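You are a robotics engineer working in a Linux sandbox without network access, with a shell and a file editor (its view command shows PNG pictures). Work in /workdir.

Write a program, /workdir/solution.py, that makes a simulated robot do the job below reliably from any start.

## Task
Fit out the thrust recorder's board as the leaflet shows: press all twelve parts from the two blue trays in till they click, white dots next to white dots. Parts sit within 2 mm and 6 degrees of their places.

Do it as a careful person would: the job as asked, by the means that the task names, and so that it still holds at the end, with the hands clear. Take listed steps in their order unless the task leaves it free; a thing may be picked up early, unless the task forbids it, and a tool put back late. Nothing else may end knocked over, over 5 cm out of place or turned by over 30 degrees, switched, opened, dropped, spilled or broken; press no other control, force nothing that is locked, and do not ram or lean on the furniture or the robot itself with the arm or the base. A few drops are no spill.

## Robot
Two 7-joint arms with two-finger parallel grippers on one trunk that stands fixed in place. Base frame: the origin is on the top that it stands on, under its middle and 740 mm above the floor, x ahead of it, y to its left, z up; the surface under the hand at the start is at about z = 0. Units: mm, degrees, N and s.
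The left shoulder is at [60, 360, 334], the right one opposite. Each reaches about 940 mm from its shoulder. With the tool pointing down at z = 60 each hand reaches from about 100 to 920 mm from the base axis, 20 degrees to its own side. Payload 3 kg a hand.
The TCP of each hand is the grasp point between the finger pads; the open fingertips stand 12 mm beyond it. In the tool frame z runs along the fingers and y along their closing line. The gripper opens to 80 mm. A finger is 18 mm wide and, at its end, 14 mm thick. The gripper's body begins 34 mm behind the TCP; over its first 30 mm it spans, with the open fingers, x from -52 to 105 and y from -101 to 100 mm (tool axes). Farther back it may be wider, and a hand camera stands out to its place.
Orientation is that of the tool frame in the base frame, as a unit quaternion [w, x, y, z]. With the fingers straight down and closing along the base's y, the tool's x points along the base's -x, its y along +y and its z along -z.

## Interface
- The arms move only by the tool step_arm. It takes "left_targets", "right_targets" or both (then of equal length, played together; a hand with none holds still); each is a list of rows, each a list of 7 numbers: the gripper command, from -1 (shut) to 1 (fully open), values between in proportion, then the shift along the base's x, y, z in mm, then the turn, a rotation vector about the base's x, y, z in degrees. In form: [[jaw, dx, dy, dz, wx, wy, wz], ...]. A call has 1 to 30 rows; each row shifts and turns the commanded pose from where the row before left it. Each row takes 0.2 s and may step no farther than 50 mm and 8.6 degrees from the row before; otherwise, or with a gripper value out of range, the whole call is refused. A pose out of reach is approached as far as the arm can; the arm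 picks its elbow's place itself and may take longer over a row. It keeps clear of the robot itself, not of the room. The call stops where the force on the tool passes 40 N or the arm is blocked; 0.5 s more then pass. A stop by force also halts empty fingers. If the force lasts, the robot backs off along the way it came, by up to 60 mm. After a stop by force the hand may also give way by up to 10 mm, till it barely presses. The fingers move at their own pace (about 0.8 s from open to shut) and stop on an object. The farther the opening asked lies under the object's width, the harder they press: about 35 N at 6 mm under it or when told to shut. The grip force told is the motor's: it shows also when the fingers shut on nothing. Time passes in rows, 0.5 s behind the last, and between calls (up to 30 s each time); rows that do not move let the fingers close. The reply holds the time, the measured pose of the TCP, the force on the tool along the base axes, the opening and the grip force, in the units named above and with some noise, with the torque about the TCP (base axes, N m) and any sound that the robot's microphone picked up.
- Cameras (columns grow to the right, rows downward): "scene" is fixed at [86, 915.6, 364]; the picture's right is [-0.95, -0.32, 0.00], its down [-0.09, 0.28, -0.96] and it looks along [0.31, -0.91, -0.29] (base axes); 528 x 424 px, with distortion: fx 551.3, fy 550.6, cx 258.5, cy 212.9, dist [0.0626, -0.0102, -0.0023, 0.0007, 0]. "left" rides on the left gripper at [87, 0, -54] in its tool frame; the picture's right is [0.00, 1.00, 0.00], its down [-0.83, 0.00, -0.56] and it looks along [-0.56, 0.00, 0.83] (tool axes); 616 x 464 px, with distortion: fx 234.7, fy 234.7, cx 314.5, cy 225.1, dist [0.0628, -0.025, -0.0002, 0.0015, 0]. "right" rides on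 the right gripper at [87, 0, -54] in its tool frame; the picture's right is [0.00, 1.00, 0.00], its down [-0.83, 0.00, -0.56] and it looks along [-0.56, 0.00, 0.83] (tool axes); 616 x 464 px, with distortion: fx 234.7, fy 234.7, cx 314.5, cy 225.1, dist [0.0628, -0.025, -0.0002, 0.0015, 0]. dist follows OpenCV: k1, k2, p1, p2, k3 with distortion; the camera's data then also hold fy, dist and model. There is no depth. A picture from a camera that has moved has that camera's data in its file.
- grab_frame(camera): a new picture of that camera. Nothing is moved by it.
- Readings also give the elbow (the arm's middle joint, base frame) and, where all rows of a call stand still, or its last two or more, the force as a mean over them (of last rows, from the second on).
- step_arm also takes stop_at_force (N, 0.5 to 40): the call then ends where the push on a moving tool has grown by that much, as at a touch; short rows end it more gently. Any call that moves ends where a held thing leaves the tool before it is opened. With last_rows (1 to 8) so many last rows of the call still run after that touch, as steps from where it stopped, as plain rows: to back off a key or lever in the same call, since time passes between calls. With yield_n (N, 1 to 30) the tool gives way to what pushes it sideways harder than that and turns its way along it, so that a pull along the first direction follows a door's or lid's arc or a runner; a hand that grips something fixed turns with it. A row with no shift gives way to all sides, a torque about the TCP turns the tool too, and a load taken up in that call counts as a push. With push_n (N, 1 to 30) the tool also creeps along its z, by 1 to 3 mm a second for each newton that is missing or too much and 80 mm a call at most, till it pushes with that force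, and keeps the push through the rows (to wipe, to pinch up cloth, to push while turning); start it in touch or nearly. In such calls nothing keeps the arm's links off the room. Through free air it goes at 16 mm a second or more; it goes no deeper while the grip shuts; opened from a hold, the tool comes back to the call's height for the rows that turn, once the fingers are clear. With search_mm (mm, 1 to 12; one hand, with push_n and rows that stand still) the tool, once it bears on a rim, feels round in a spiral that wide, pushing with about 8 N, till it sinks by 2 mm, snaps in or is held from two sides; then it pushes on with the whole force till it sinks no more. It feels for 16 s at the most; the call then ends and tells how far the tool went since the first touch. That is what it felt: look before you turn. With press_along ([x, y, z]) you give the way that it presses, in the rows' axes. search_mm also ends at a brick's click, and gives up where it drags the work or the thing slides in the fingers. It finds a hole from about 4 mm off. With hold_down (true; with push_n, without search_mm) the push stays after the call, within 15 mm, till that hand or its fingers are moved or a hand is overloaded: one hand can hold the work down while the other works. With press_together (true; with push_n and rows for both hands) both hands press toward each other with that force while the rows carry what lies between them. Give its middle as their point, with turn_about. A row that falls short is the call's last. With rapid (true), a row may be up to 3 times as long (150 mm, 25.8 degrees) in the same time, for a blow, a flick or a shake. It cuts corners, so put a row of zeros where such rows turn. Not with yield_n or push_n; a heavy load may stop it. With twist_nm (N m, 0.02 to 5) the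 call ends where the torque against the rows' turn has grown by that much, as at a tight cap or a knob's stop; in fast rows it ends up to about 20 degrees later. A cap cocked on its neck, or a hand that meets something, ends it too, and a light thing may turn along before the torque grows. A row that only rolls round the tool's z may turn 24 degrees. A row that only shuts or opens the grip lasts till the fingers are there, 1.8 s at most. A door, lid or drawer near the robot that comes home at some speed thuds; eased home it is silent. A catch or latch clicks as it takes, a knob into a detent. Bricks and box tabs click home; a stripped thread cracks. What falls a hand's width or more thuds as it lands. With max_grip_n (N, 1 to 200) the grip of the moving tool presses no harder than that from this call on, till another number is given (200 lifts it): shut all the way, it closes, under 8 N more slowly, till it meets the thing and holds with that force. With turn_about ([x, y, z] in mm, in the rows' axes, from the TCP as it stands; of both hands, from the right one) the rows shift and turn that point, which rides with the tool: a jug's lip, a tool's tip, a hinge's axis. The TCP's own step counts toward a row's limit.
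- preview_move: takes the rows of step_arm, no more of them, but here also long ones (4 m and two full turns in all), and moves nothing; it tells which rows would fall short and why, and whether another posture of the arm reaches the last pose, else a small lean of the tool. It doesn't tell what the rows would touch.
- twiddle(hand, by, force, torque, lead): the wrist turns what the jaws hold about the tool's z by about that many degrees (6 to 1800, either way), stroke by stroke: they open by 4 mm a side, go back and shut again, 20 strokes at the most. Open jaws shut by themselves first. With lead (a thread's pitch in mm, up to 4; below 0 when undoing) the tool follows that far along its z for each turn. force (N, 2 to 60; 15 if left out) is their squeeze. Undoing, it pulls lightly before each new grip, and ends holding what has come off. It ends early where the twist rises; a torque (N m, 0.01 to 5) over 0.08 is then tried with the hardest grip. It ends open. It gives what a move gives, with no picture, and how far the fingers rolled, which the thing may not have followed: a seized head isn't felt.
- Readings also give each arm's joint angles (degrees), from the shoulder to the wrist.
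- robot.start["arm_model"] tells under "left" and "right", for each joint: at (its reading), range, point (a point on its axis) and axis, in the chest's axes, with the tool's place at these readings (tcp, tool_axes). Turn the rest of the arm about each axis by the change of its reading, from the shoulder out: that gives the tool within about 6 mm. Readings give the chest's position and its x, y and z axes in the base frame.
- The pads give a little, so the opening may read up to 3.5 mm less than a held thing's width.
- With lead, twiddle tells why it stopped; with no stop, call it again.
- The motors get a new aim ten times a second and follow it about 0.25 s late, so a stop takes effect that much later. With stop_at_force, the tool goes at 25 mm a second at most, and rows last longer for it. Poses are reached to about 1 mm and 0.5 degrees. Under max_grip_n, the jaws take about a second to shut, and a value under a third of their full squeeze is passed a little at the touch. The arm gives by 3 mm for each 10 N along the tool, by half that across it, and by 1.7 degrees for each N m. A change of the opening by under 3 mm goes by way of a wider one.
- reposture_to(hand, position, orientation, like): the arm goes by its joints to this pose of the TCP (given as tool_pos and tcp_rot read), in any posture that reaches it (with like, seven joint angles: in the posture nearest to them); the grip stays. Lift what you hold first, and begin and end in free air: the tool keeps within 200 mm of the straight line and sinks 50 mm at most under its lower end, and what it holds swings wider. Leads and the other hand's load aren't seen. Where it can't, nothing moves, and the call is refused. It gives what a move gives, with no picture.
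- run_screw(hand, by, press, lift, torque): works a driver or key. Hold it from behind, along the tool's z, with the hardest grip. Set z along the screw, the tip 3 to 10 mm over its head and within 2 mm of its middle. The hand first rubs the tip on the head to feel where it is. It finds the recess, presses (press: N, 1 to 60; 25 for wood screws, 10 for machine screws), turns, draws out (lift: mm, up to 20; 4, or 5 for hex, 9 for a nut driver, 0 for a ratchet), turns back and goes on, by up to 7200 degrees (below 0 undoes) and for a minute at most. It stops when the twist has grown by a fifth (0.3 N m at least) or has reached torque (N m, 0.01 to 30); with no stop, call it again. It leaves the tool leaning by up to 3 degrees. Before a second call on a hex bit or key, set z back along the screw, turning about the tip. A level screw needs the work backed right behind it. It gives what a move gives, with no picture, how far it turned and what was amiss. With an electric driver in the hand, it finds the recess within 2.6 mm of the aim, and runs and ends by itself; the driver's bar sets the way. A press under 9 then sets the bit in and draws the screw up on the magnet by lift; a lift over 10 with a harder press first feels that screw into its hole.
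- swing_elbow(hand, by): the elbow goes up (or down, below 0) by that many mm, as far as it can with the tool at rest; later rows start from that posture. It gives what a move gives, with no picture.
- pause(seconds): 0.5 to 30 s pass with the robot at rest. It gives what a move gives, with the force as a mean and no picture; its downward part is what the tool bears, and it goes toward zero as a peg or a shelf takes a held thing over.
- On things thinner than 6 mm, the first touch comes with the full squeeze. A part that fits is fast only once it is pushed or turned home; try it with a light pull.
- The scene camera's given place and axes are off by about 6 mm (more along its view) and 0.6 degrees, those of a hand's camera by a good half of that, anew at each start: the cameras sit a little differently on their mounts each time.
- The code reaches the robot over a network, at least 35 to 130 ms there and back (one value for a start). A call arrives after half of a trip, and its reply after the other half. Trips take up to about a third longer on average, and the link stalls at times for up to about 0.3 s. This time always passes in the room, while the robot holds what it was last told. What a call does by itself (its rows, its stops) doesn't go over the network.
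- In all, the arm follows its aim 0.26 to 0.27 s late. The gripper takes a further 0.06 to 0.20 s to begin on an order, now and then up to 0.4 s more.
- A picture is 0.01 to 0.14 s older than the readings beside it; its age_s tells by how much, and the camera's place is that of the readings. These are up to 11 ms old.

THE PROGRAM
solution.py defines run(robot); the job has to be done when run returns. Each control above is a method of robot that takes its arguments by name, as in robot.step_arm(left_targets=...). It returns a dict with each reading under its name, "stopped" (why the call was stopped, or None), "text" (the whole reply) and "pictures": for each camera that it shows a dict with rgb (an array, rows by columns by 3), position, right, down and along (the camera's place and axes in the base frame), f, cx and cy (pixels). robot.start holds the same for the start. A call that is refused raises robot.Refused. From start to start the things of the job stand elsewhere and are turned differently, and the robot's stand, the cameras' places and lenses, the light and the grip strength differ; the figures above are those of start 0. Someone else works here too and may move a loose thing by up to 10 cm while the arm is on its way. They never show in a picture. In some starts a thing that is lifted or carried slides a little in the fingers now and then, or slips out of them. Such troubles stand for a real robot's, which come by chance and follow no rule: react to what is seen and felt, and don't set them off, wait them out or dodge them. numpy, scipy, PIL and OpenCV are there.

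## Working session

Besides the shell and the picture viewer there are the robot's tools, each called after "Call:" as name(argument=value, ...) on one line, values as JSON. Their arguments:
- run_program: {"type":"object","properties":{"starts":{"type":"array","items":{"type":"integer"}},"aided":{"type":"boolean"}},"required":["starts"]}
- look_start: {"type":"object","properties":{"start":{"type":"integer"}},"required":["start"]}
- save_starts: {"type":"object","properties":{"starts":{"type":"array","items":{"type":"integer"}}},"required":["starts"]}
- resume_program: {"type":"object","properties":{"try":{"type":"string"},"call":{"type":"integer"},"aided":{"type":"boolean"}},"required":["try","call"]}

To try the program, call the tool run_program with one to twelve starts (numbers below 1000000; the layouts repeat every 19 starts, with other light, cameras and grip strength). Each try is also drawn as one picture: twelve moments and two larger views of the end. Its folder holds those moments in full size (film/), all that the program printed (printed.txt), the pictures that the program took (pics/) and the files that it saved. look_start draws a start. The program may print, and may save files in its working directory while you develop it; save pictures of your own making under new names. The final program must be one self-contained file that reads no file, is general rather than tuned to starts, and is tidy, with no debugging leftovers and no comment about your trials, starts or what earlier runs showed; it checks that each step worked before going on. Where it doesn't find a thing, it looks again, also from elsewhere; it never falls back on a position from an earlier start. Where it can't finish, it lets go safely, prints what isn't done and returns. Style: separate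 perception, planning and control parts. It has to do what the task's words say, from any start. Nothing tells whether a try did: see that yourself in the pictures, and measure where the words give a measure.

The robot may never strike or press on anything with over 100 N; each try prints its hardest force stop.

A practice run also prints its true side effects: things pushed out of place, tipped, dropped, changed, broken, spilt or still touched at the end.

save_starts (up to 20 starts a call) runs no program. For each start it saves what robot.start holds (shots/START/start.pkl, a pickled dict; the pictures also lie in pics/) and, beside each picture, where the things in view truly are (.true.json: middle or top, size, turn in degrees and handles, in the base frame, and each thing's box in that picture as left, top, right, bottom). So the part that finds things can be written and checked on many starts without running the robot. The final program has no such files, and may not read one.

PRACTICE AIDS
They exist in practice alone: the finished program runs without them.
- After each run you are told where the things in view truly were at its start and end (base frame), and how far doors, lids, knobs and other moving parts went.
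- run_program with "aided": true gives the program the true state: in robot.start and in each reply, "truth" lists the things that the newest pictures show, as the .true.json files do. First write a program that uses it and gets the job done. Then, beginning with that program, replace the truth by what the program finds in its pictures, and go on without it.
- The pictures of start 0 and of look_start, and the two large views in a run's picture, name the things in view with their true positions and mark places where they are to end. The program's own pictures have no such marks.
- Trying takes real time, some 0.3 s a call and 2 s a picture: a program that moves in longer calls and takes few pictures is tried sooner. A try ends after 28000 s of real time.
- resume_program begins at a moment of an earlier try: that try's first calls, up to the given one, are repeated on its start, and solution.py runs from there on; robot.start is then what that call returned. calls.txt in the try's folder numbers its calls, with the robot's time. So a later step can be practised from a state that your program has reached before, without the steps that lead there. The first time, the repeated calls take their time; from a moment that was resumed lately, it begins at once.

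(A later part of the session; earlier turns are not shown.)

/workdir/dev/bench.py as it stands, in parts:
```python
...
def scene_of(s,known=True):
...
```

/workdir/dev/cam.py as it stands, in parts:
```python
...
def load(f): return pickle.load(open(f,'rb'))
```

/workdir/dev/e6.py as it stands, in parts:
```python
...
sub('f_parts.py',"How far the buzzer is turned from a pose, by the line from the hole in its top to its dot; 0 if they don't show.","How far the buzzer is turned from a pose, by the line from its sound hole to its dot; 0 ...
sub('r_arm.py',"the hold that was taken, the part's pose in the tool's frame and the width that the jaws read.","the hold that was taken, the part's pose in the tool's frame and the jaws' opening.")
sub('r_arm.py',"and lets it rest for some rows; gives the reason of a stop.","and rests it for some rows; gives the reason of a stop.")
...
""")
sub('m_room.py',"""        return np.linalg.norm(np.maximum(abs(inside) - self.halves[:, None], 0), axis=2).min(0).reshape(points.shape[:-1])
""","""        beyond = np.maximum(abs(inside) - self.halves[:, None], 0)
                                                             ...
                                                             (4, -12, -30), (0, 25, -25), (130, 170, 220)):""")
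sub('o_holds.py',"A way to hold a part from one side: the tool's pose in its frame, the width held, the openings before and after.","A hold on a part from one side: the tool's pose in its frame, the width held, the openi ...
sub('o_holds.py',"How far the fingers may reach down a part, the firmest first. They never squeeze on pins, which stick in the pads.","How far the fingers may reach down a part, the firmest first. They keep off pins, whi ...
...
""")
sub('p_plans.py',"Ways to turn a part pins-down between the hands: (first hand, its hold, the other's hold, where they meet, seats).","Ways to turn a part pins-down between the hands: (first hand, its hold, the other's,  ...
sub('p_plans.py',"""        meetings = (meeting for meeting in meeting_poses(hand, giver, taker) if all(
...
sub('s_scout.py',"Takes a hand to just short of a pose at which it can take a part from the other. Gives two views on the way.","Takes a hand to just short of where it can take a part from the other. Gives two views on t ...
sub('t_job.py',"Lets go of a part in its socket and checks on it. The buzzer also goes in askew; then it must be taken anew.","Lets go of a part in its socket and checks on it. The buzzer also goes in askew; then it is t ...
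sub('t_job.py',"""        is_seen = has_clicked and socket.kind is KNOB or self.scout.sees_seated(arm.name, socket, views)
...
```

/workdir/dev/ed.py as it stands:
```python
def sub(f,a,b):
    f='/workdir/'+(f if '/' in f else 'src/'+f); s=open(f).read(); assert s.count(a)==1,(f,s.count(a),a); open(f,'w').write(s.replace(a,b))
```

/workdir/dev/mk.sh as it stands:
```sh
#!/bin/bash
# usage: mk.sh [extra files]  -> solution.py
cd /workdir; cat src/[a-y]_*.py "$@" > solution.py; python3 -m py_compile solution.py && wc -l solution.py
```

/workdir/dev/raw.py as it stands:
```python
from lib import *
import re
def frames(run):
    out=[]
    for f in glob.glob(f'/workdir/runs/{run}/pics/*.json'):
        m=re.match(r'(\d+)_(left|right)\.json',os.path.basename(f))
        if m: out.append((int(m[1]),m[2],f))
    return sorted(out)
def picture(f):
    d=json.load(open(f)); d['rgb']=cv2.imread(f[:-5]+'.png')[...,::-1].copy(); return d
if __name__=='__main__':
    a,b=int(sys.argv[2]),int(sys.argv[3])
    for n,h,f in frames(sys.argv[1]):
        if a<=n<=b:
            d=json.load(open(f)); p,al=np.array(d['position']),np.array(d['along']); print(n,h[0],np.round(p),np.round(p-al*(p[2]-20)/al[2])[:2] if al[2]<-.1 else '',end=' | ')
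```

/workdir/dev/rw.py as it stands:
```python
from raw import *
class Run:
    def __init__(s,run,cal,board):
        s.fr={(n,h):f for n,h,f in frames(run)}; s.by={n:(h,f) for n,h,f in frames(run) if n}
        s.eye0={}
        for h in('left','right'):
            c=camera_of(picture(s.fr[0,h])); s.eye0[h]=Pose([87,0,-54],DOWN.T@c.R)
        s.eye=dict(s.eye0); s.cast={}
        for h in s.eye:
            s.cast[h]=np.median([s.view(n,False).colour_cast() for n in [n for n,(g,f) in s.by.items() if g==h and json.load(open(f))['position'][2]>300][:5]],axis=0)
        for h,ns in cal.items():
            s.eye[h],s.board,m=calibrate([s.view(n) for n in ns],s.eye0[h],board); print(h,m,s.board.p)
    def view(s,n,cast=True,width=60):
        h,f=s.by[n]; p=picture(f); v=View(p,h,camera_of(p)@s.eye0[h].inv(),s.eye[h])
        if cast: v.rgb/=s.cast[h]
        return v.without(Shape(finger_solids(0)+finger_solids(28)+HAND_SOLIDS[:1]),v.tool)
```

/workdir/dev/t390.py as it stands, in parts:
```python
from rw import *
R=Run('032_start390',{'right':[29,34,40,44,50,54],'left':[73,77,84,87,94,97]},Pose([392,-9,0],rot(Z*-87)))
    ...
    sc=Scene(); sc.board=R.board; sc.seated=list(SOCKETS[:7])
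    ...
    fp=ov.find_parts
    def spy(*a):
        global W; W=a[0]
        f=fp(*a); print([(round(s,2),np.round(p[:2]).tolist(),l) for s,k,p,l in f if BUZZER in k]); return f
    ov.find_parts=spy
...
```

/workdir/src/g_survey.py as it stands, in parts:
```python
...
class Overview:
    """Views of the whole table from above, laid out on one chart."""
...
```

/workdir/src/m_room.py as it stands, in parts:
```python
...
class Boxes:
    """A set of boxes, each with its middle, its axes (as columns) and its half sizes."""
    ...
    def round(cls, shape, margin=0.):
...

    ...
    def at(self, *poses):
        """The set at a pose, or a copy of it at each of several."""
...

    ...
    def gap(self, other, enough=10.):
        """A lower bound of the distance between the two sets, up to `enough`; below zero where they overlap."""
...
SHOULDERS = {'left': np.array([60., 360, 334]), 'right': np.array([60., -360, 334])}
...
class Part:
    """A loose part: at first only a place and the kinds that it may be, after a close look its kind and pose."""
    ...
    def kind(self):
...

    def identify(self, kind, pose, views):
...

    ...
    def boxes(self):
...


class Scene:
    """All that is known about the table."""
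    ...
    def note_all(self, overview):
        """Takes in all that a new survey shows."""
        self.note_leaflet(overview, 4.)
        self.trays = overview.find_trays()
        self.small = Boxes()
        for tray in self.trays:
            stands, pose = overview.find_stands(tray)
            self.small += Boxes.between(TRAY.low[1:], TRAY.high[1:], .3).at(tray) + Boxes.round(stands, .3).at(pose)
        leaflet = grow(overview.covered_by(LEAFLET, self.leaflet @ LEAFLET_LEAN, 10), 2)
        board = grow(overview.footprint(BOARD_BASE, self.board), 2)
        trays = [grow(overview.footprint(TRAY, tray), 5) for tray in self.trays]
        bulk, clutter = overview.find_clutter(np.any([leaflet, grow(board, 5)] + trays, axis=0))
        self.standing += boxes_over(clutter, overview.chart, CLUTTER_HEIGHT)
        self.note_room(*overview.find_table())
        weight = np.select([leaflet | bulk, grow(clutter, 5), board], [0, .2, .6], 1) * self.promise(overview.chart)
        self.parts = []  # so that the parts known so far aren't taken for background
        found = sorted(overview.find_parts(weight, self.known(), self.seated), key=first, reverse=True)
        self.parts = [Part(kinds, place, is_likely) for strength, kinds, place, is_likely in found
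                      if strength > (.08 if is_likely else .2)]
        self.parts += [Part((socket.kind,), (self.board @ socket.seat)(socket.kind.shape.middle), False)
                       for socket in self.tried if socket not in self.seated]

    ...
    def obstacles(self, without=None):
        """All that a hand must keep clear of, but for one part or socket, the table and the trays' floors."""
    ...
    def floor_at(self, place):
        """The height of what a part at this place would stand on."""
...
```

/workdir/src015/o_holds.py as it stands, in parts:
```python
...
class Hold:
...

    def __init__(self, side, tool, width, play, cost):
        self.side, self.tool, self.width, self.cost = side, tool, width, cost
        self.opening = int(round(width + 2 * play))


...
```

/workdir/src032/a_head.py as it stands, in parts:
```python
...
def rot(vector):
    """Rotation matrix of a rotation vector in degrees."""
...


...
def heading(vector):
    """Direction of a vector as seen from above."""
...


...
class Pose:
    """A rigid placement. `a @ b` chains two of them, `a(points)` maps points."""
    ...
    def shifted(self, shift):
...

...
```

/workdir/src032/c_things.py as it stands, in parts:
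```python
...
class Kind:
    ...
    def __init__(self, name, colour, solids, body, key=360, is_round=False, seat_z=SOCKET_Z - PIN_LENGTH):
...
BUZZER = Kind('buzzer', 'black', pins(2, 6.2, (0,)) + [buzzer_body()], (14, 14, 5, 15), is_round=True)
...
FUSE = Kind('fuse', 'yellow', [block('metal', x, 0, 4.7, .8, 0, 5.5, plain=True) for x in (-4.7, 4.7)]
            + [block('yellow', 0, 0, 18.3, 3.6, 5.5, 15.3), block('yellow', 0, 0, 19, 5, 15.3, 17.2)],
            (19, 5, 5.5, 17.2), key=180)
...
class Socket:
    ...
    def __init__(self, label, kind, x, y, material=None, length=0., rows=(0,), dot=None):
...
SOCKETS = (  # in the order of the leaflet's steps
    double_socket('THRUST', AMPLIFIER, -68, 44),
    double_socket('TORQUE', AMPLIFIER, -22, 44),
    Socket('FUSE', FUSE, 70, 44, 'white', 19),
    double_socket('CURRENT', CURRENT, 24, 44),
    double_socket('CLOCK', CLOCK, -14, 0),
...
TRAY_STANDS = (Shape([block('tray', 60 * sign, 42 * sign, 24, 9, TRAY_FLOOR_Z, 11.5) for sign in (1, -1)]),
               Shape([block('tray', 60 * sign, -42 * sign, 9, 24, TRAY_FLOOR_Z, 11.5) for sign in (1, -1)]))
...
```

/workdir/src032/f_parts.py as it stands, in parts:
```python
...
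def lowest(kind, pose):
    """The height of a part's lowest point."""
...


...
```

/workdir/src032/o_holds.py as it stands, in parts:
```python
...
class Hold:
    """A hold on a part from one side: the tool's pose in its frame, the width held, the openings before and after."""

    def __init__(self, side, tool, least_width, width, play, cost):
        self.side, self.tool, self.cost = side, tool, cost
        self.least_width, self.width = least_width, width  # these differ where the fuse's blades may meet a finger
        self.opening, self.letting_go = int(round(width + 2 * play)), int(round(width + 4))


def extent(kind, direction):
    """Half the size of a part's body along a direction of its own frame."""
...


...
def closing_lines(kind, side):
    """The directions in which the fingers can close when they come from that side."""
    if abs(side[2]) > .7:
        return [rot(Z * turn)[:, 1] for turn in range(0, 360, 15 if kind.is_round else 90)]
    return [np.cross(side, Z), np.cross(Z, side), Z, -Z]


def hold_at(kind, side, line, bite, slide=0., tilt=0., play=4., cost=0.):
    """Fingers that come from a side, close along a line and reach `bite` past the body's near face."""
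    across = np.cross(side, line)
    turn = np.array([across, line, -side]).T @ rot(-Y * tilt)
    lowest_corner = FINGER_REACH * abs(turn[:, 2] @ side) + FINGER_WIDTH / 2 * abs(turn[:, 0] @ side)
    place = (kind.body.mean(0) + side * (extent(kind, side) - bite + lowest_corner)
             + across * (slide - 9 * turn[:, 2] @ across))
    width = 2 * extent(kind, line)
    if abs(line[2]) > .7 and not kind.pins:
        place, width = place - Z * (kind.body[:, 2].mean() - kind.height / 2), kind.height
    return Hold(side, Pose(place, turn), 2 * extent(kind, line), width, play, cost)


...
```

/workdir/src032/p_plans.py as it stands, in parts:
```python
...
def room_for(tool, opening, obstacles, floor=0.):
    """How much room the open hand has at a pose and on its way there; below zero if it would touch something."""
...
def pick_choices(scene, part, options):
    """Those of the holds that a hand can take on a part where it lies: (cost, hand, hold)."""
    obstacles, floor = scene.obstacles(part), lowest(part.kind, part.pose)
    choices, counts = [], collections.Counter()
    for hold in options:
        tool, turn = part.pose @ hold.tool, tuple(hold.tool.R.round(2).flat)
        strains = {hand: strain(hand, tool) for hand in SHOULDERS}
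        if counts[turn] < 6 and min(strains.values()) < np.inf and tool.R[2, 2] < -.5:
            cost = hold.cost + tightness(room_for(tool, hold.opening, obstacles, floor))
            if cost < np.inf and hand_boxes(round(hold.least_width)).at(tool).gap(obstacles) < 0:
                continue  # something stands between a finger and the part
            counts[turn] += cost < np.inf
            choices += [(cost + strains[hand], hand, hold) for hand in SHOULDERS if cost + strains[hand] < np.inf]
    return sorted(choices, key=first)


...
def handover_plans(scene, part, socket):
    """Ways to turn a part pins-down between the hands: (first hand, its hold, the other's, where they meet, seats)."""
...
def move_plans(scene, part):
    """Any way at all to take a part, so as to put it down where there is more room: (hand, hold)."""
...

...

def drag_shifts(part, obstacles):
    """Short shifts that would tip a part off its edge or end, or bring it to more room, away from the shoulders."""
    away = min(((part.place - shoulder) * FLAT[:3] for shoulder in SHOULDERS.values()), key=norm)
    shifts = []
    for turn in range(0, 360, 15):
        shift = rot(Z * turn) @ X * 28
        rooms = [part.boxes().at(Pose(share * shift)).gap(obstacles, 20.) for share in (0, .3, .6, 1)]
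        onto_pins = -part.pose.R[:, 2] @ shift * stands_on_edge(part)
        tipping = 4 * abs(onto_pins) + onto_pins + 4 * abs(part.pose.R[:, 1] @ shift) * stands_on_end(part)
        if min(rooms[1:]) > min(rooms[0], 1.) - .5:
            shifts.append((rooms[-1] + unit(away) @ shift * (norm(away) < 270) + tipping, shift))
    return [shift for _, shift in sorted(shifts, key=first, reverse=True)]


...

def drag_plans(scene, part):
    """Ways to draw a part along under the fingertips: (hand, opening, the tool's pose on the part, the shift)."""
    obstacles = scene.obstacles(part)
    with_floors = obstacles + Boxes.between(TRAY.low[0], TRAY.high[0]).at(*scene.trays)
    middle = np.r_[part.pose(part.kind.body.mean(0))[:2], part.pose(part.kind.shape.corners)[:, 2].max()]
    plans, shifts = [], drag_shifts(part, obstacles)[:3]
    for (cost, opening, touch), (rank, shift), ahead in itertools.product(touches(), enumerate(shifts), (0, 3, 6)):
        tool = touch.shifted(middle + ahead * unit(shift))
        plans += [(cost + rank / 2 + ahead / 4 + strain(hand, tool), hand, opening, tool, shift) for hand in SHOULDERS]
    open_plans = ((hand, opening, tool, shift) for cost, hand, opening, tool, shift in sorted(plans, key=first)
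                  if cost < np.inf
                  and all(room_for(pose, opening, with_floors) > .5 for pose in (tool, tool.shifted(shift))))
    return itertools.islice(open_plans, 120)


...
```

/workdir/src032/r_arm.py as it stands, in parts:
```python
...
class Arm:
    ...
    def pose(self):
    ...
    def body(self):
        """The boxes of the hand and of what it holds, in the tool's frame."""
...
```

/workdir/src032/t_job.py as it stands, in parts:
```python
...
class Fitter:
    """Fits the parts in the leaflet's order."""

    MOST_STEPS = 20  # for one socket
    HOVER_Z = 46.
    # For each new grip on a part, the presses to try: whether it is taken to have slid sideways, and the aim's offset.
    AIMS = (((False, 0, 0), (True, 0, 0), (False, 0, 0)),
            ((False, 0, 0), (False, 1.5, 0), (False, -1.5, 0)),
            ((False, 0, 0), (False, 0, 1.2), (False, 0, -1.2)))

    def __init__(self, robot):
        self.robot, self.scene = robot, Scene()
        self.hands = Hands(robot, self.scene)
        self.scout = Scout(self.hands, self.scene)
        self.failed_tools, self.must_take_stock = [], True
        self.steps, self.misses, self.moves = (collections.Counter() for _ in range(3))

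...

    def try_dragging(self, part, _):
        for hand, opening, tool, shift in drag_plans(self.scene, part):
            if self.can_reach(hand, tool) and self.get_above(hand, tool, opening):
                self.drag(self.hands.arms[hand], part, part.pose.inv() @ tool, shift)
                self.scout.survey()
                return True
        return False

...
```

```bash
cd /workdir/dev; cat mock.py
```

```text
"""the whole job on a kinematic mock with true perception"""
import lib,time,traceback
from bench import *
np.set_printoptions(precision=0,suppress=True,linewidth=200)
V=os.environ.get('V')
class Mock:
    class Refused(Exception): pass
    def __init__(s,n):
        s.start=load(f'/workdir/shots/{n}/start.pkl'); st=s.start; chest=Pose(st['chest position'],np.transpose(st['chest axes']))
        s.L={h:Linkage(st['arm_model'][h],chest) for h in SHOULDERS}; s.q={h:np.array(st[f'{h}_joint angles']) for h in s.L}; s.w={h:80 for h in s.L}; s.held={h:0 for h in s.L}
        s.t=0; s.count=collections.Counter(); s.world,_=scene_of(n); s.least=99; s.awk=0; s.worst=''
    def reply(s):
        r={'stopped':None,'text':'','t':s.t}
        for h in s.L:
            p=s.L[h].tools(s.q[h])[0]; r.update({f'{h}_tool_pos':p.p,f'{h}_tcp_rot':np.roll(Rotation.from_matrix(p.R).as_quat(),1),f'{h}_joint angles':s.q[h],f'{h}_gripper_width':s.w[h],f'{h}_ft_force':np.zeros(3),f'{h}_mean force':np.zeros(3)})
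        return r
    def run(s,k):
        key=[x for x in k if x.endswith('targets')][0]; h=key[:-8]; L=s.L[h]; q=s.q[h]; pose=L.tools(q)[0]; ok=True; Q=[]
        for row in k[key]:
            goal=pose.nudged(np.array(row[1:]))
            for p in straight(pose,[goal],15,4):
                n,there=L.solve(q,p,3)
                if there[0] and L.play(n)[0]>0: q=n[0]
                else: ok=False
                Q.append(q)
            pose=goal
        return h,np.array(Q),ok,k[key]
    def watch(s,h,Q):
        b=s.L[h].balls(Q); y=s.world.leaflet.p[1]; room=b[...,1].min()-65-(y-750)
        s.least=min(s.least,room); s.awk=max(s.awk,s.L[h].awkwardness(Q[-1:])[0])
    def step_arm(s,**k):
        h,Q,ok,rows=s.run(k); s.q[h]=Q[-1]; s.t+=.2*len(rows)+.5; s.w[h]=max((rows[-1][0]+1)*40,s.held[h]); s.count['step']+=1; s.watch(h,Q); return s.reply()
    def preview_move(s,**k):
        s.count['pv']+=1; ok=s.run(k)[2]; s.count['pvno']+=not ok; return {'text':'every row' if ok else 'short'}
    def reposture_to(s,hand,position,orientation,like):
        s.watch(hand,np.linspace(s.q[hand],like,20)); s.t+=.8+abs(like-s.q[hand]).max()/42; s.q[hand]=np.array(like); s.count['swing']+=1; return s.reply()
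class Seen:
    def __init__(s,a): s.hand=a.name; s.camera=a.pose@a.eye
    def unmasked(s): return s
def say(*a): OUT.append(' '.join(map(str,a))); V and print(OUT[-1],flush=True)
def true_part(place,kinds): return min((p for p in M.world.parts if p.kind in kinds),key=lambda p:norm(p.place-place))
Arm.look=lambda a:(M.count.update(['look']),Seen(a))[1]
Scout.plain=lambda s,v:v; Scout.follow_board=lambda s,v:True; Scout.confirm=lambda *a:None; Scout.check_grip=lambda s,a,*x:Seen(a); Scout.sees_seated=lambda *a:True
def spot(s,v): s.scene.board=M.world.board; return len(v)>0
Scout.spot_board=spot
def leaf(s,o,m):
    s.leaflet=M.world.leaflet; s.standing=Boxes.round(LEAFLET,m).at(s.leaflet@LEAFLET_LEAN)+Boxes.between([LEAFLET_DEPTH+15,-2000,0],[600,2000,2000]).at(s.leaflet)
def all_(s,o):
    w=M.world; s.standing,s.small,s.trays=w.standing,w.small,w.trays; s.note_room(*w.free_span); s.parts=[Part((p.kind,),p.place) for p in w.parts]
    if len(o)<8: say('survey',len(o))
Scene.note_leaflet=leaf; Scene.note_all=all_; lib.Overview=lambda v,b:v
def cal(v,e,b):
    if len(v)<6: say('calib',len(v))
    return e,M.world.board,1
lib.calibrate=cal
def rec(kinds,views,place,*a): p=true_part(place,kinds); return Finding(p.kind,p.pose,4,.3)
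lib.buzzer_spin=lambda *a:0; lib.recognise=rec; lib.fit_offered=lambda k,g,v,p:(p,Pose(),999)
_fh=Scout.feel_table_height; Scout.feel_table_height=lambda s,a:0*_fh(s,a)
_grip=Arm.grip
def grip(a,kind,pose,hold):
    M.held[a.name]=hold.width-1; _grip(a,kind,pose,hold)
    if pose.p[2]<60: M.world.parts.remove(true_part(pose.p,(kind,)))
Arm.grip=grip
_rel=Arm.release
def rel(a,w=0):
    l=a.load; M.held[a.name]=0; _rel(a,w)
    if w==2:
        p=a.pose@l.grip; p=p.shifted(Z*(M.world.floor_at(p.p)-lowest(l.kind,p))); part=Part((l.kind,),p.p); part.identify(l.kind,p,[]); M.world.parts.append(part); say('moved',l.kind.name[:4],a.name[0],'t%.0f'%angle_between(-a.pose.R[:,2],Z))
Arm.release=rel
def press(a,goal,*x): a.follow([goal]); return True,0
Arm.press=press
_drag=Fitter.drag
def drag(s,arm,part,touch,shift):
    _drag(s,arm,part,touch,shift); p=true_part(part.place,part.kinds); p.identify(p.kind,p.pose.shifted(shift*.9),[]); say('drag',p.kind.name[:4],p.place[:2],arm.name[0],'t%.0f'%angle_between(-(part.pose@touch).R[:,2],Z))
Fitter.drag=drag
_tt=Hands.try_travel
def tt(s,a,g,*x,**k):
    r=_tt(s,a,g,*x,**k); M.count['no']+=not r
    if V and not r: print('   no',a.name,g.p,sys._getframe(1).f_code.co_name,sys._getframe(2).f_code.co_name)
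    return r
Hands.try_travel=tt
_th=Hands.try_hop
def th(s,a,g,*x,room=0.):
    r=_th(s,a,g,*x,room=room)
    if not r and room:
        nv=s.navigator(a); o=s.arms[other_hand(a.name)]
        say('nohop',a.name,g.p,'q',a.posture,'gap %.1f'%a.body.at(g).gap(nv.obstacles),'through',nv.hand_gets_through(a.pose,[g]),'marg',list(nv.margins(a.posture[None])[0].round(2)),'->',list(nv.margins(a.linkage.solve(a.posture,g,9)[0])[0].round(2)))
    return r
Hands.try_hop=th
ONLY=os.environ.get('ONLY')
_ca=Arm.check_arrival
def ca(a,p):
    try: _ca(a,p)
    except Setback:
        say('MISS',a.posture,a.pose.twist_to(p),[f.name for f in traceback.extract_stack()[-6:-1]]); raise
Arm.check_arrival=ca
lib.print=say; Fitter.waiting=lambda s:[k for k in SOCKETS if k not in s.scene.seated and s.steps[k.label]<int(os.environ.get('N',5)) and (not ONLY or k.label in ONLY)]
for n in map(int,sys.argv[1:]):
    M=Mock(n); OUT=[]; t=time.process_time()
    try: lib.run(M)
    except Exception: traceback.print_exc()
    print(n,'t%.0f cpu%.0f'%(M.t,time.process_time()-t),' '.join(f'{k}{v}' for k,v in M.count.items()),'wall%.0f awk%.1f'%(M.least,M.awk),'|',' | '.join(f'{k} x{v}' if v>1 else k for k,v in collections.Counter(OUT).items())[:500],flush=True)
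```

```bash
cd /workdir/dev; sed -n 15,38p ../src/c_things.py; sed -n 76,90p ../src/c_things.py; python3 - <<'E'
from ed import sub
sub('o_holds.py', """    def __init__(self, side, tool, least_width, width, play, cost):
        self.side, self.tool, self.cost = side, tool, cost
        self.least_width, self.width = least_width, width  # these differ where the fuse's blades may meet a finger
""", """    def __init__(self, side, tool, width, play, cost):
        self.side, self.tool, self.width, self.cost = side, tool, width, cost
""")
sub('o_holds.py', """    width = 2 * extent(kind, line)
    if abs(line[2]) > .7 and not kind.pins:
        place, width = place - Z * (kind.body[:, 2].mean() - kind.height / 2), kind.height
    return Hold(side, Pose(place, turn), 2 * extent(kind, line), width, play, cost)
""", """    return Hold(side, Pose(place, turn), 2 * extent(kind, line), play, cost)
""")
sub('o_holds.py', """    \"\"\"The directions in which the fingers can close when they come from that side.\"\"\"
""", """    \"\"\"The directions in which fingers from that side can close; never on the fuse's blades, which stick in the pads.\"\"\"
""")
sub('o_holds.py', """    return [np.cross(side, Z), np.cross(Z, side), Z, -Z]
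""", """    return [np.cross(side, Z), np.cross(Z, side)] + [Z, -Z] * (kind is not FUSE)
""")
sub('p_plans.py', "hold.least_width", "hold.width")
sub('r_arm.py', "hold.least_width", "hold.width")
E
awk 'length>120' ../src/*.py; cat bench.py | head -40; cat mock_r.py | head -40; export OMP_NUM_THREADS=1; (ONLY=FUSE N=8 python3 mock.py 2 3 6 8 > a.txt &  ONLY=FUSE N=8 python3 mock.py 9 10 15 12 > b.txt; wait; cat a.txt b.txt)
```

```text
    """A kind of part. `body` is the box that the fingers hold, `key` the turn after which it fits again."""

    def __init__(self, name, colour, solids, body, key=360, is_round=False, seat_z=SOCKET_Z - PIN_LENGTH):
        self.name, self.colour, self.shape = name, colour, Shape(solids)
        length, width, z0, z1 = body
        self.body = np.array([[-length / 2, -width / 2, z0], [length / 2, width / 2, z1]])
        self.key, self.is_round, self.seat_z = key, is_round, seat_z
        self.height = self.shape.bounds[1, 2]
        self.height_in_the_middle = max(solid.high[2] for solid in solids if solid.low[0] < 8 and solid.high[0] > -8)
        self.radius = norm(np.ptp(self.shape.bounds, axis=0)) / 2
        self.is_flat = z1 - z0 < 3
        self.pins = [(solid.low + solid.high) / 2 for solid in solids if solid.faces[0][2][0] == 'pin']

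    def spins(self):
        """The turns about its own axis after which the part looks and fits the same."""
        return [rot(Z * turn) for turn in range(0, 360, self.key)]

    def turn_between(self, one, two):
        return min(norm(rotvec(one.R @ spin @ two.R.T)) for spin in self.spins())

    def turn_of_outline(self, one, two):
        """As turn_between, but a round part's turn about its own axis doesn't count."""
        return angle_between(one.R[:, 2], two.R[:, 2]) if self.is_round else self.turn_between(one, two)

RELAY = Kind('relay', 'orange', pins(3, 6.2, (-5.4, 5.4))
             + [dotted(block('orange', 0, 0, 18.8, 15.4, 5.5, 20.4), -6.4, -4.9)], (19, 15.5, 5.5, 20.5))
BUZZER = Kind('buzzer', 'black', pins(2, 6.2, (0,)) + [buzzer_body()], (14, 14, 5, 15), is_round=True)
PLUG = Kind('terminal plug', 'green', pins(4, 5.1, (0,)) + [plug_body()], (21, 12, 5, 20))
FUSE = Kind('fuse', 'yellow', [block('metal', x, 0, 4.7, .8, 0, 5.5, plain=True) for x in (-4.7, 4.7)]
            + [block('yellow', 0, 0, 18.3, 3.6, 5.5, 15.3), block('yellow', 0, 0, 19, 5, 15.3, 17.2)],
            (19, 5, 5.5, 17.2), key=180)
KNOB = Kind('knob', 'metal', [drum('ribs', 0, 0, 8.5, 0, 12.6), drum('cap', 0, 0, 8.1, 12.6, 14.6)],
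            (17, 17, 0, 14.6), key=15, is_round=True, seat_z=26.)
KINDS = (AMPLIFIER, CURRENT, FUSE, CLOCK, PROCESSOR, RELAY, BUZZER, DISPLAY, PLUG, KNOB)


class Socket:
    """A place on the board: `shape` is what stands there, `seat` the pose of the part once it is home."""

from lib import *
def things(s):
    T=[]
    for f in glob.glob(f'/workdir/shots/{s}/pics/*.true.json'):
        j=json.load(open(f)); j=j if isinstance(j,list) else j.get('things') or list(j.values())[0]
        for t in j:
            if not any(u['name']==t['name'] and norm(np.subtract(u['centre'],t['centre']))<3 for u in T): T.append(t)
    return T
def scene_of(s,known=True):
    T=things(s); sc=Scene(); get=lambda w:[t for t in T if w in t['name']]
    b=get('carrier')[0]; sc.board=Pose([*b['centre'][:2],0],rot(Z*b['yaw']))
    l=get('leaflet')[0]; R=rot(Z*(l['yaw']+90)); sc.leaflet=Pose(np.r_[l['centre'][:2],0]-R@X*96.5,R)
    sc.note_room(sc.leaflet.p[1]-735,sc.leaflet.p[1]+700); sc.standing=(Boxes.round(LEAFLET,4).at(sc.leaflet@LEAFLET_LEAN)+Boxes.between([LEAFLET_DEPTH+15,-2000,0],[600,2000,2000]).at(sc.leaflet))
    tr=[t['centre'] for t in get(' tray')]
    if len(tr)==1: tr.append([365,tr[0][1]+510])
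    sc.trays=[Pose([*c[:2],0]) for c in tr]
    for t in sc.trays: sc.small+=Boxes.between(TRAY.low[1:],TRAY.high[1:],.3).at(t)
    for t in T:
        w=t['name'].split()
        if len(w)>1 and w[1] in KN and 'tray' not in w:
            k=KN[w[1]]; R=rot(Z*t['yaw'])
            if t['tilt']>170: R=R@rot(X*180)
            elif t['tilt']>45: R=R@(rot(Y*90) if k is FUSE and t['foot_top_z'][1]>15 else rot(X*(90 if s%2 else -90)))
            p=Pose(t['centre']-R@k.shape.middle,R); p=p.shifted(Z*(sc.floor_at(np.array(t['centre']))-lowest(k,p)))
            part=Part((k,),p.p); part.identify(k,p,[]); sc.parts.append(part)
        elif t.get('size') and not any(x in t['name'] for x in('carrier','leaflet',' tray')):
            sc.standing+=Boxes([[0,0,0]],np.eye(3),np.array(t['size'])/2+5).at(Pose(t['centre'],rot(Z*t['yaw'])))
    return sc,T
if __name__=='__main__':
  for s in range(int(sys.argv[1]),int(sys.argv[2])):
    sc,T=scene_of(s); out=[]
    for sock in SOCKETS:
        P=[p for p in sc.parts if p.kind is sock.kind]
        if not P: out.append(sock.label+':missing'); continue
        part=P[0]; up=upper_side(part.kind,part.pose)[2]>.7
        pl=(direct_plans(sc,part,sock,'left') if up else handover_plans(sc,part,sock))
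        w='%s%s'%(sock.label,part.place[:2].round().astype(int).tolist())
        if pl:
            if pl[0][1].cost>2.5 or len(pl)<2: out.append('%s %s%d c%.1f'%(w,'d' if up else 'h',len(pl),pl[0][1].cost))
        else:
"""the whole job on a kinematic mock with true perception"""
import lib,time,traceback
from bench import *
np.set_printoptions(precision=0,suppress=True,linewidth=200)
V=os.environ.get('V')
class Mock:
    class Refused(Exception): pass
    def __init__(s,n):
        s.start=load(f'/workdir/shots/{n}/start.pkl'); st=s.start; chest=Pose(st['chest position'],np.transpose(st['chest axes']))
        s.L={h:Linkage(st['arm_model'][h],chest) for h in SHOULDERS}; s.q={h:np.array(st[f'{h}_joint angles']) for h in s.L}; s.w={h:80 for h in s.L}; s.held={h:0 for h in s.L}
        s.t=0; s.count=collections.Counter(); s.world,_=scene_of(n); s.least=99; s.awk=0; s.worst=''
    def reply(s):
        r={'stopped':None,'text':'','t':s.t}
        for h in s.L:
            p=s.L[h].tools(s.q[h])[0]; r.update({f'{h}_tool_pos':p.p,f'{h}_tcp_rot':np.roll(Rotation.from_matrix(p.R).as_quat(),1),f'{h}_joint angles':s.q[h],f'{h}_gripper_width':s.w[h],f'{h}_ft_force':np.zeros(3),f'{h}_mean force':np.zeros(3)})
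        return r
    def run(s,k):
        key=[x for x in k if x.endswith('targets')][0]; h=key[:-8]; L=s.L[h]; q=s.q[h]; pose=L.tools(q)[0]; ok=True; Q=[]
        for row in k[key]:
            goal=pose.nudged(np.array(row[1:]))
            for p in straight(pose,[goal],15,4):
                n,there=L.solve(q,p,3)
                if there[0] and L.play(n)[0]>0: q=n[0]
                else: ok=False
                Q.append(q)
            pose=goal
        return h,np.array(Q),ok,k[key]
    def watch(s,h,Q):
        b=s.L[h].balls(Q); y=s.world.leaflet.p[1]; room=b[...,1].min()-65-(y-750)
        s.least=min(s.least,room); s.awk=max(s.awk,s.L[h].awkwardness(Q[-1:])[0])
    def step_arm(s,**k):
        h,Q,ok,rows=s.run(k); s.q[h]=Q[-1]; s.t+=.2*len(rows)+.5; s.w[h]=max((rows[-1][0]+1)*40,s.held[h]); s.count['step']+=1; s.watch(h,Q); return s.reply()
    def preview_move(s,**k):
        s.count['pv']+=1; ok=s.run(k)[2]; s.count['pvno']+=not ok; return {'text':'every row' if ok else 'short'}
    def reposture_to(s,hand,position,orientation,like):
        s.watch(hand,np.linspace(s.q[hand],like,20)); s.t+=.8+abs(like-s.q[hand]).max()/42; s.q[hand]=np.array(like); s.count['swing']+=1; return s.reply()
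class Seen:
    def __init__(s,a): s.hand=a.name; s.camera=a.pose@a.eye
    def unmasked(s): return s
def say(*a): OUT.append(' '.join(map(str,a))); V and print(OUT[-1],flush=True)
2 t257 cpu4 step122 swing44 pv67 pvno0 no0 look34 wall99 awk4.4 | moved fuse r t0 | moved fuse l t0 | all twelve parts are in
3 t175 cpu4 step87 swing30 pv52 pvno0 no0 look30 wall99 awk4.7 | moved fuse r t33 | all twelve parts are in
6 t478 cpu9 step186 swing172 pv174 pvno0 no55 look137 wall99 awk4.1 | FUSE: no fuse is to be seen x7 | all twelve parts are in
8 t334 cpu6 step161 swing67 pv92 pvno0 no0 look52 wall99 awk3.9 | drag fuse [ 245. -227.] l t0 | drag fuse [ 239. -251.] l t0 | moved fuse l t0 | all twelve parts are in
9 t476 cpu7 step186 swing169 pv174 pvno0 no0 look137 wall99 awk0.6 | FUSE: no fuse is to be seen x7 | all twelve parts are in
10 t188 cpu2 step86 swing34 pv55 pvno0 no0 look30 wall99 awk1.2 | all twelve parts are in
15 t183 cpu3 step84 swing34 pv53 pvno0 no0 look30 wall99 awk3.1 | all twelve parts are in
12 t156 cpu2 step72 swing30 pv49 pvno0 no0 look28 wall99 awk2.1 | all twelve parts are in
```

```bash
cd /workdir/dev; cat > t_fz.py <<'E'
from bench import *
rng=np.random.default_rng(int(sys.argv[1])); out=collections.Counter(); t0=time.time()
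while time.time()-t0<100:
    s=rng.choice([0,2,3,10,11,14,16]); sc,_=scene_of(s); sc.parts=[p for p in sc.parts if p.kind is not FUSE]
    tr=sc.trays[rng.integers(2)]; sc.small+=Boxes.round(TRAY_STANDS[rng.integers(2)],.3).at(tr@Pose(R=rot(Z*90*rng.integers(2))))
    c=tr(np.r_[rng.choice([-1,1],2)*rng.uniform(55,100,2),0]); R=rot(Z*rng.uniform(0,360))@rot(X*90)
    p=Pose(c-R@FUSE.shape.middle,R); p=p.shifted(Z*(sc.floor_at(c)-lowest(FUSE,p))); part=Part((FUSE,),c); part.identify(FUSE,p,[])
    if part.boxes().gap(sc.obstacles())<0: continue
    sc.parts.append(part); h=''
    for k in range(7):
        if handover_plans(sc,part,SOCKETS[2]): h+='h'; break
        if move_plans(sc,part): h+='m'; break
        d=next(iter(drag_plans(sc,part)),None)
        if d is None: h+='!'; break
        part.identify(FUSE,part.pose.shifted(d[3]*.9),[]); h+='d'
    out[h]+=1
print(out)
E
export OMP_NUM_THREADS=1; (python3 t_fz.py 1 & python3 t_fz.py 2; wait)
```

```text
Counter({'h': 64, 'dh': 59, 'm': 49, 'dm': 25, 'ddm': 7, 'ddh': 6, 'ddddddd': 5, '!': 4, 'dddh': 2, 'd!': 1, 'dddm': 1})
Counter({'h': 91, 'm': 74, 'dh': 68, 'dm': 24, 'ddddddd': 4, 'ddh': 4, 'ddm': 4, '!': 3, 'dddh': 2, 'ddddm': 1})
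```

```bash
cd /workdir/dev; python3 - <<'E'
s=open('t_fz.py').read()
s=s.replace("h=''\n","h=''; tr_=[c[:2].round()]\n").replace("h+='d'","h+='d'; tr_.append((part.place-tr.p)[:2].round())").replace("    out[h]+=1","    out[h]+=1\n    if len(h)>4 or '!' in h: print(s,h,*tr_,'yaw %.0f'%heading(R[:,0]))").replace("<100","<50")
open('t_fz.py','w').write(s)
E
export OMP_NUM_THREADS=1; (python3 t_fz.py 1 & python3 t_fz.py 2; wait)
```

```text
16 ddddddd [231. 280.] [-78. -41.] [-90. -62.] [-72. -45.] [-90. -62.] [-72. -45.] [-90. -62.] [-72. -45.] yaw -22
11 ! [452. 767.] yaw 101
3 ddddddd [287. 622.] [-53. -83.] [-28. -83.] [ -3. -83.] [ 22. -83.] [ -3. -83.] [ 22. -83.] [ -3. -83.] yaw -58
3 d! [293. 612.] [-46. -93.] yaw -111
11 ! [304. 769.] yaw 130
Counter({'dh': 27, 'h': 24, 'm': 15, 'dm': 10, 'ddh': 2, 'ddddddd': 2, '!': 2, 'dddh': 2, 'ddm': 1, 'd!': 1})
10 ddddddd [ 284. -203.] [-87.  38.] [-81.  62.] [-87.  38.] [-81.  62.] [-87.  38.] [-81.  62.] [-87.  38.] yaw -17
11 ddddddd [274. 765.] [-66. -90.] [-41. -90.] [-16. -90.] [  9. -90.] [ 35. -90.] [ 60. -90.] [ 85. -90.] yaw -30
3 ddddddd [427. 618.] [ 88. -87.] [ 62. -87.] [ 88. -87.] [ 62. -87.] [ 88. -87.] [ 62. -87.] [ 88. -87.] yaw 142
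11 ! [273. 772.] yaw -176
Counter({'h': 28, 'm': 27, 'dh': 16, 'dm': 10, 'ddddddd': 3, 'dddh': 2, 'ddh': 2, 'ddm': 1, '!': 1})
```

```bash
cd /workdir/dev; python3 - <<'E'
from ed import sub
sub('p_plans.py', "def drag_shifts(part, obstacles):", "def drag_shifts(part, obstacles, length):")
sub('p_plans.py', "rot(Z * turn) @ X * 28", "rot(Z * turn) @ X * length")
sub('p_plans.py', "def drag_plans(scene, part):", "def drag_plans(scene, part, length):")
sub('p_plans.py', "Ways to draw a part along under the fingertips", "Ways to draw a part so far under the fingertips")
sub('p_plans.py', "drag_shifts(part, obstacles)[:3]", "drag_shifts(part, obstacles, length)[:3]")
sub('p_plans.py', "and all(room_for(pose, opening, with_floors) > .5 for pose in (tool, tool.shifted(shift))))",
 "and all(room_for(tool.shifted(share * shift), opening, with_floors) > .5 for share in (0, 1, .5)))")
sub('t_job.py', "self.steps, self.misses, self.moves = (collections.Counter() for _ in range(3))", "self.steps, self.misses, self.moves, self.drags = (collections.Counter() for _ in range(4))")
sub('t_job.py', """    def try_dragging(self, part, _):
        for hand, opening, tool, shift in drag_plans(self.scene, part):
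""", """    def try_dragging(self, part, socket):
        length = self.DRAG_LENGTHS[self.drags[socket] % len(self.DRAG_LENGTHS)]
        self.drags[socket] += 1
        for hand, opening, tool, shift in drag_plans(self.scene, part, length):
""")
sub('t_job.py', """    HOVER_Z = 46.
""", """    HOVER_Z = 46.
    DRAG_LENGTHS = (28., 38., 52.)  # they differ, so that a part isn't just drawn to and fro
""")
s=open('t_fz.py').read()
s=s.replace("drag_plans(sc,part)","drag_plans(sc,part,Fitter.DRAG_LENGTHS[k%3])").replace("[0,2,3,10,11,14,16]","[0,2,10,14,16]")
open('t_fz.py','w').write(s)
E
awk 'length>120' ../src/*.py; export OMP_NUM_THREADS=1; (python3 t_fz.py 1 & python3 t_fz.py 2; wait)
```

```text
16 d! [231. 280.] [-78. -41.] yaw -22
Counter({'h': 39, 'dh': 38, 'm': 33, 'dm': 14, 'ddm': 3, 'ddh': 2, 'd!': 1, 'dddh': 1, 'dddm': 1})
Counter({'h': 38, 'm': 38, 'dh': 34, 'dm': 12, 'ddh': 7, 'dddh': 2, 'ddm': 1})
```

```bash
cd /workdir/dev; cat > t_sv.py <<'E'
from rw import *
B={380:(356,3,-94),382:(354,6,-91),384:(365,40,-90),388:(362,-73,-94),391:(313,88,-92),392:(379,-60,-87),393:(326,-45,-89),394:(365,90,-90),396:(306,101,-87),398:(394,240,-106),397:(292,-79,-159)}
for s in map(int,sys.argv[1:]):
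    run=f'032_start{s}'; F=[(n,h,json.load(open(f))['position'][2]>300) for n,h,f in frames(run) if n]
    groups=[list(g) for k,g in itertools.groupby(F,key=lambda x:x[2])]
    low=[x for g in groups if not g[0][2] for x in g][:12]
    R=Run(run,{h:[n for n,g,_ in low if g==h][:6] for h in SHOULDERS},Pose([*B[s][:2],0],rot(Z*B[s][2])))
    for g in [g for g in groups if g[0][2] and len(g)>=7][:1]:
        sc=Scene(); sc.board=R.board; ov=Overview([R.view(n) for n,_,_ in g[-8:]],R.board); fp=ov.find_parts
        def spy(*a):
            f=fp(*a); print(s,'likely',' '.join('%s%.2f'%(k[0].name[:3],x) for x,k,p,l in f if l),'| board',[(k[0].name[:3],round(x,2),l) for x,k,p,l in f if sc.floor_at(p)>9 and x>.12]); return f
        ov.find_parts=spy; sc.note_all(ov)
E
sed -i 's/finger_solids(0)+finger_solids(28)/finger_solids(0)+finger_solids(28)/; s/; print(h,m,s.board.p)//' rw.py; export OMP_NUM_THREADS=1; (python3 t_sv.py 380 382 384 388 391 & python3 t_sv.py 392 393 394 396 398; wait)
cat > t_bz.py <<'E'
from bench import *
sc,_=scene_of(10); sc.board=Pose([392,-9,0],rot(Z*-87)); sc.seated=list(SOCKETS[:7]); sc.parts=[]
R=rot(X*180); c=np.array([373,-50,25.]); p=Pose(c-R@BUZZER.shape.middle,R); p=p.shifted(Z*(sc.floor_at(c)-lowest(BUZZER,p))); part=Part((BUZZER,),c); part.identify(BUZZER,p,[]); sc.parts=[part]
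print(len(handover_plans(sc,part,SOCKETS[7])),len(move_plans(sc,part)))
E
python3 t_bz.py
```

```text
380 likely dis0.96 pro1.17 clo1.28 cur1.54 amp1.79 amp1.74 amp1.45 amp1.33 rel2.19 fus1.34 kno1.47 kno1.01 | board []
382 likely dis0.92 pro1.14 clo1.19 cur1.49 amp1.81 amp1.53 amp1.13 amp1.11 rel1.28 fus1.29 kno1.36 kno0.87 | board []
384 likely dis0.62 pro1.11 clo1.34 cur1.24 amp1.81 amp1.58 amp1.34 amp1.15 rel2.16 fus1.29 kno1.52 kno1.29 | board []
388 likely dis0.91 pro1.17 clo1.36 cur1.40 amp1.90 amp1.69 amp1.28 amp1.23 rel1.35 fus1.49 kno1.51 kno0.87 | board []
391 likely dis0.93 pro1.35 clo1.03 cur1.37 amp1.80 amp1.66 amp1.44 amp1.10 rel2.28 fus0.97 kno1.34 kno0.82 | board []
392 likely dis0.94 pro1.31 clo1.21 cur1.07 amp1.86 amp1.75 amp1.47 amp1.46 rel1.58 fus1.19 kno1.36 kno1.03 | board []
393 likely dis1.02 pro1.34 clo1.16 cur1.44 amp1.77 amp1.66 amp1.48 amp1.19 rel1.62 fus0.63 kno1.34 kno0.83 | board []
394 likely dis0.88 pro1.10 clo1.17 cur1.43 amp1.85 amp1.58 amp1.15 amp1.11 rel1.88 fus0.96 kno1.41 kno1.00 | board []
396 likely dis1.15 pro1.34 clo1.23 cur1.47 amp2.02 amp1.70 amp1.41 amp1.16 rel1.89 fus1.07 kno1.33 kno0.90 | board []
398 likely dis1.20 pro1.13 clo1.93 cur1.36 amp1.74 amp1.74 amp1.45 amp1.01 rel1.49 fus0.97 kno1.54 kno1.21 | board []
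40 30
```

```bash
cd /workdir/dev; python3 - <<'E'
from ed import sub
sub('m_room.py', "[0, .2, .6], 1)", "[0, .2, .8], 1)")
s=open('t390.py').read()
s=s.replace("if BUZZER in k]","if (BUZZER in k and l) or (sc.floor_at(p)>9 and s>.1)]").split('clues=')[0]
open('t390.py','w').write(s)
E
export OMP_NUM_THREADS=1; (python3 t390.py & python3 mock.py 8 4; wait); ./mk.sh; awk 'length>120' ../solution.py
```

```text
8 t790 cpu20 step404 swing130 pv185 pvno0 no0 look91 wall99 awk4.3 | moved ampl l t0 | drag fuse [ 244. -234.] l t0 | drag fuse [ 277. -242.] l t0 | moved term l t22 | all twelve parts are in
[(1.3, [325.0, -173.0], True), (0.72, [374.0, -49.0], True)]
[(1.27, [324.0, -172.0], True), (0.68, [374.0, -49.0], True)]
[(1.25, [324.0, -173.0], True), (0.71, [376.0, -49.0], True)]
[(1.29, [325.0, -173.0], True), (0.73, [374.0, -50.0], True)]
4 t678 cpu16 step344 swing103 pv164 pvno0 no0 look77 wall99 awk6.1 | drag ampl [290. 372.] l t25 | all twelve parts are in
2955 solution.py
```

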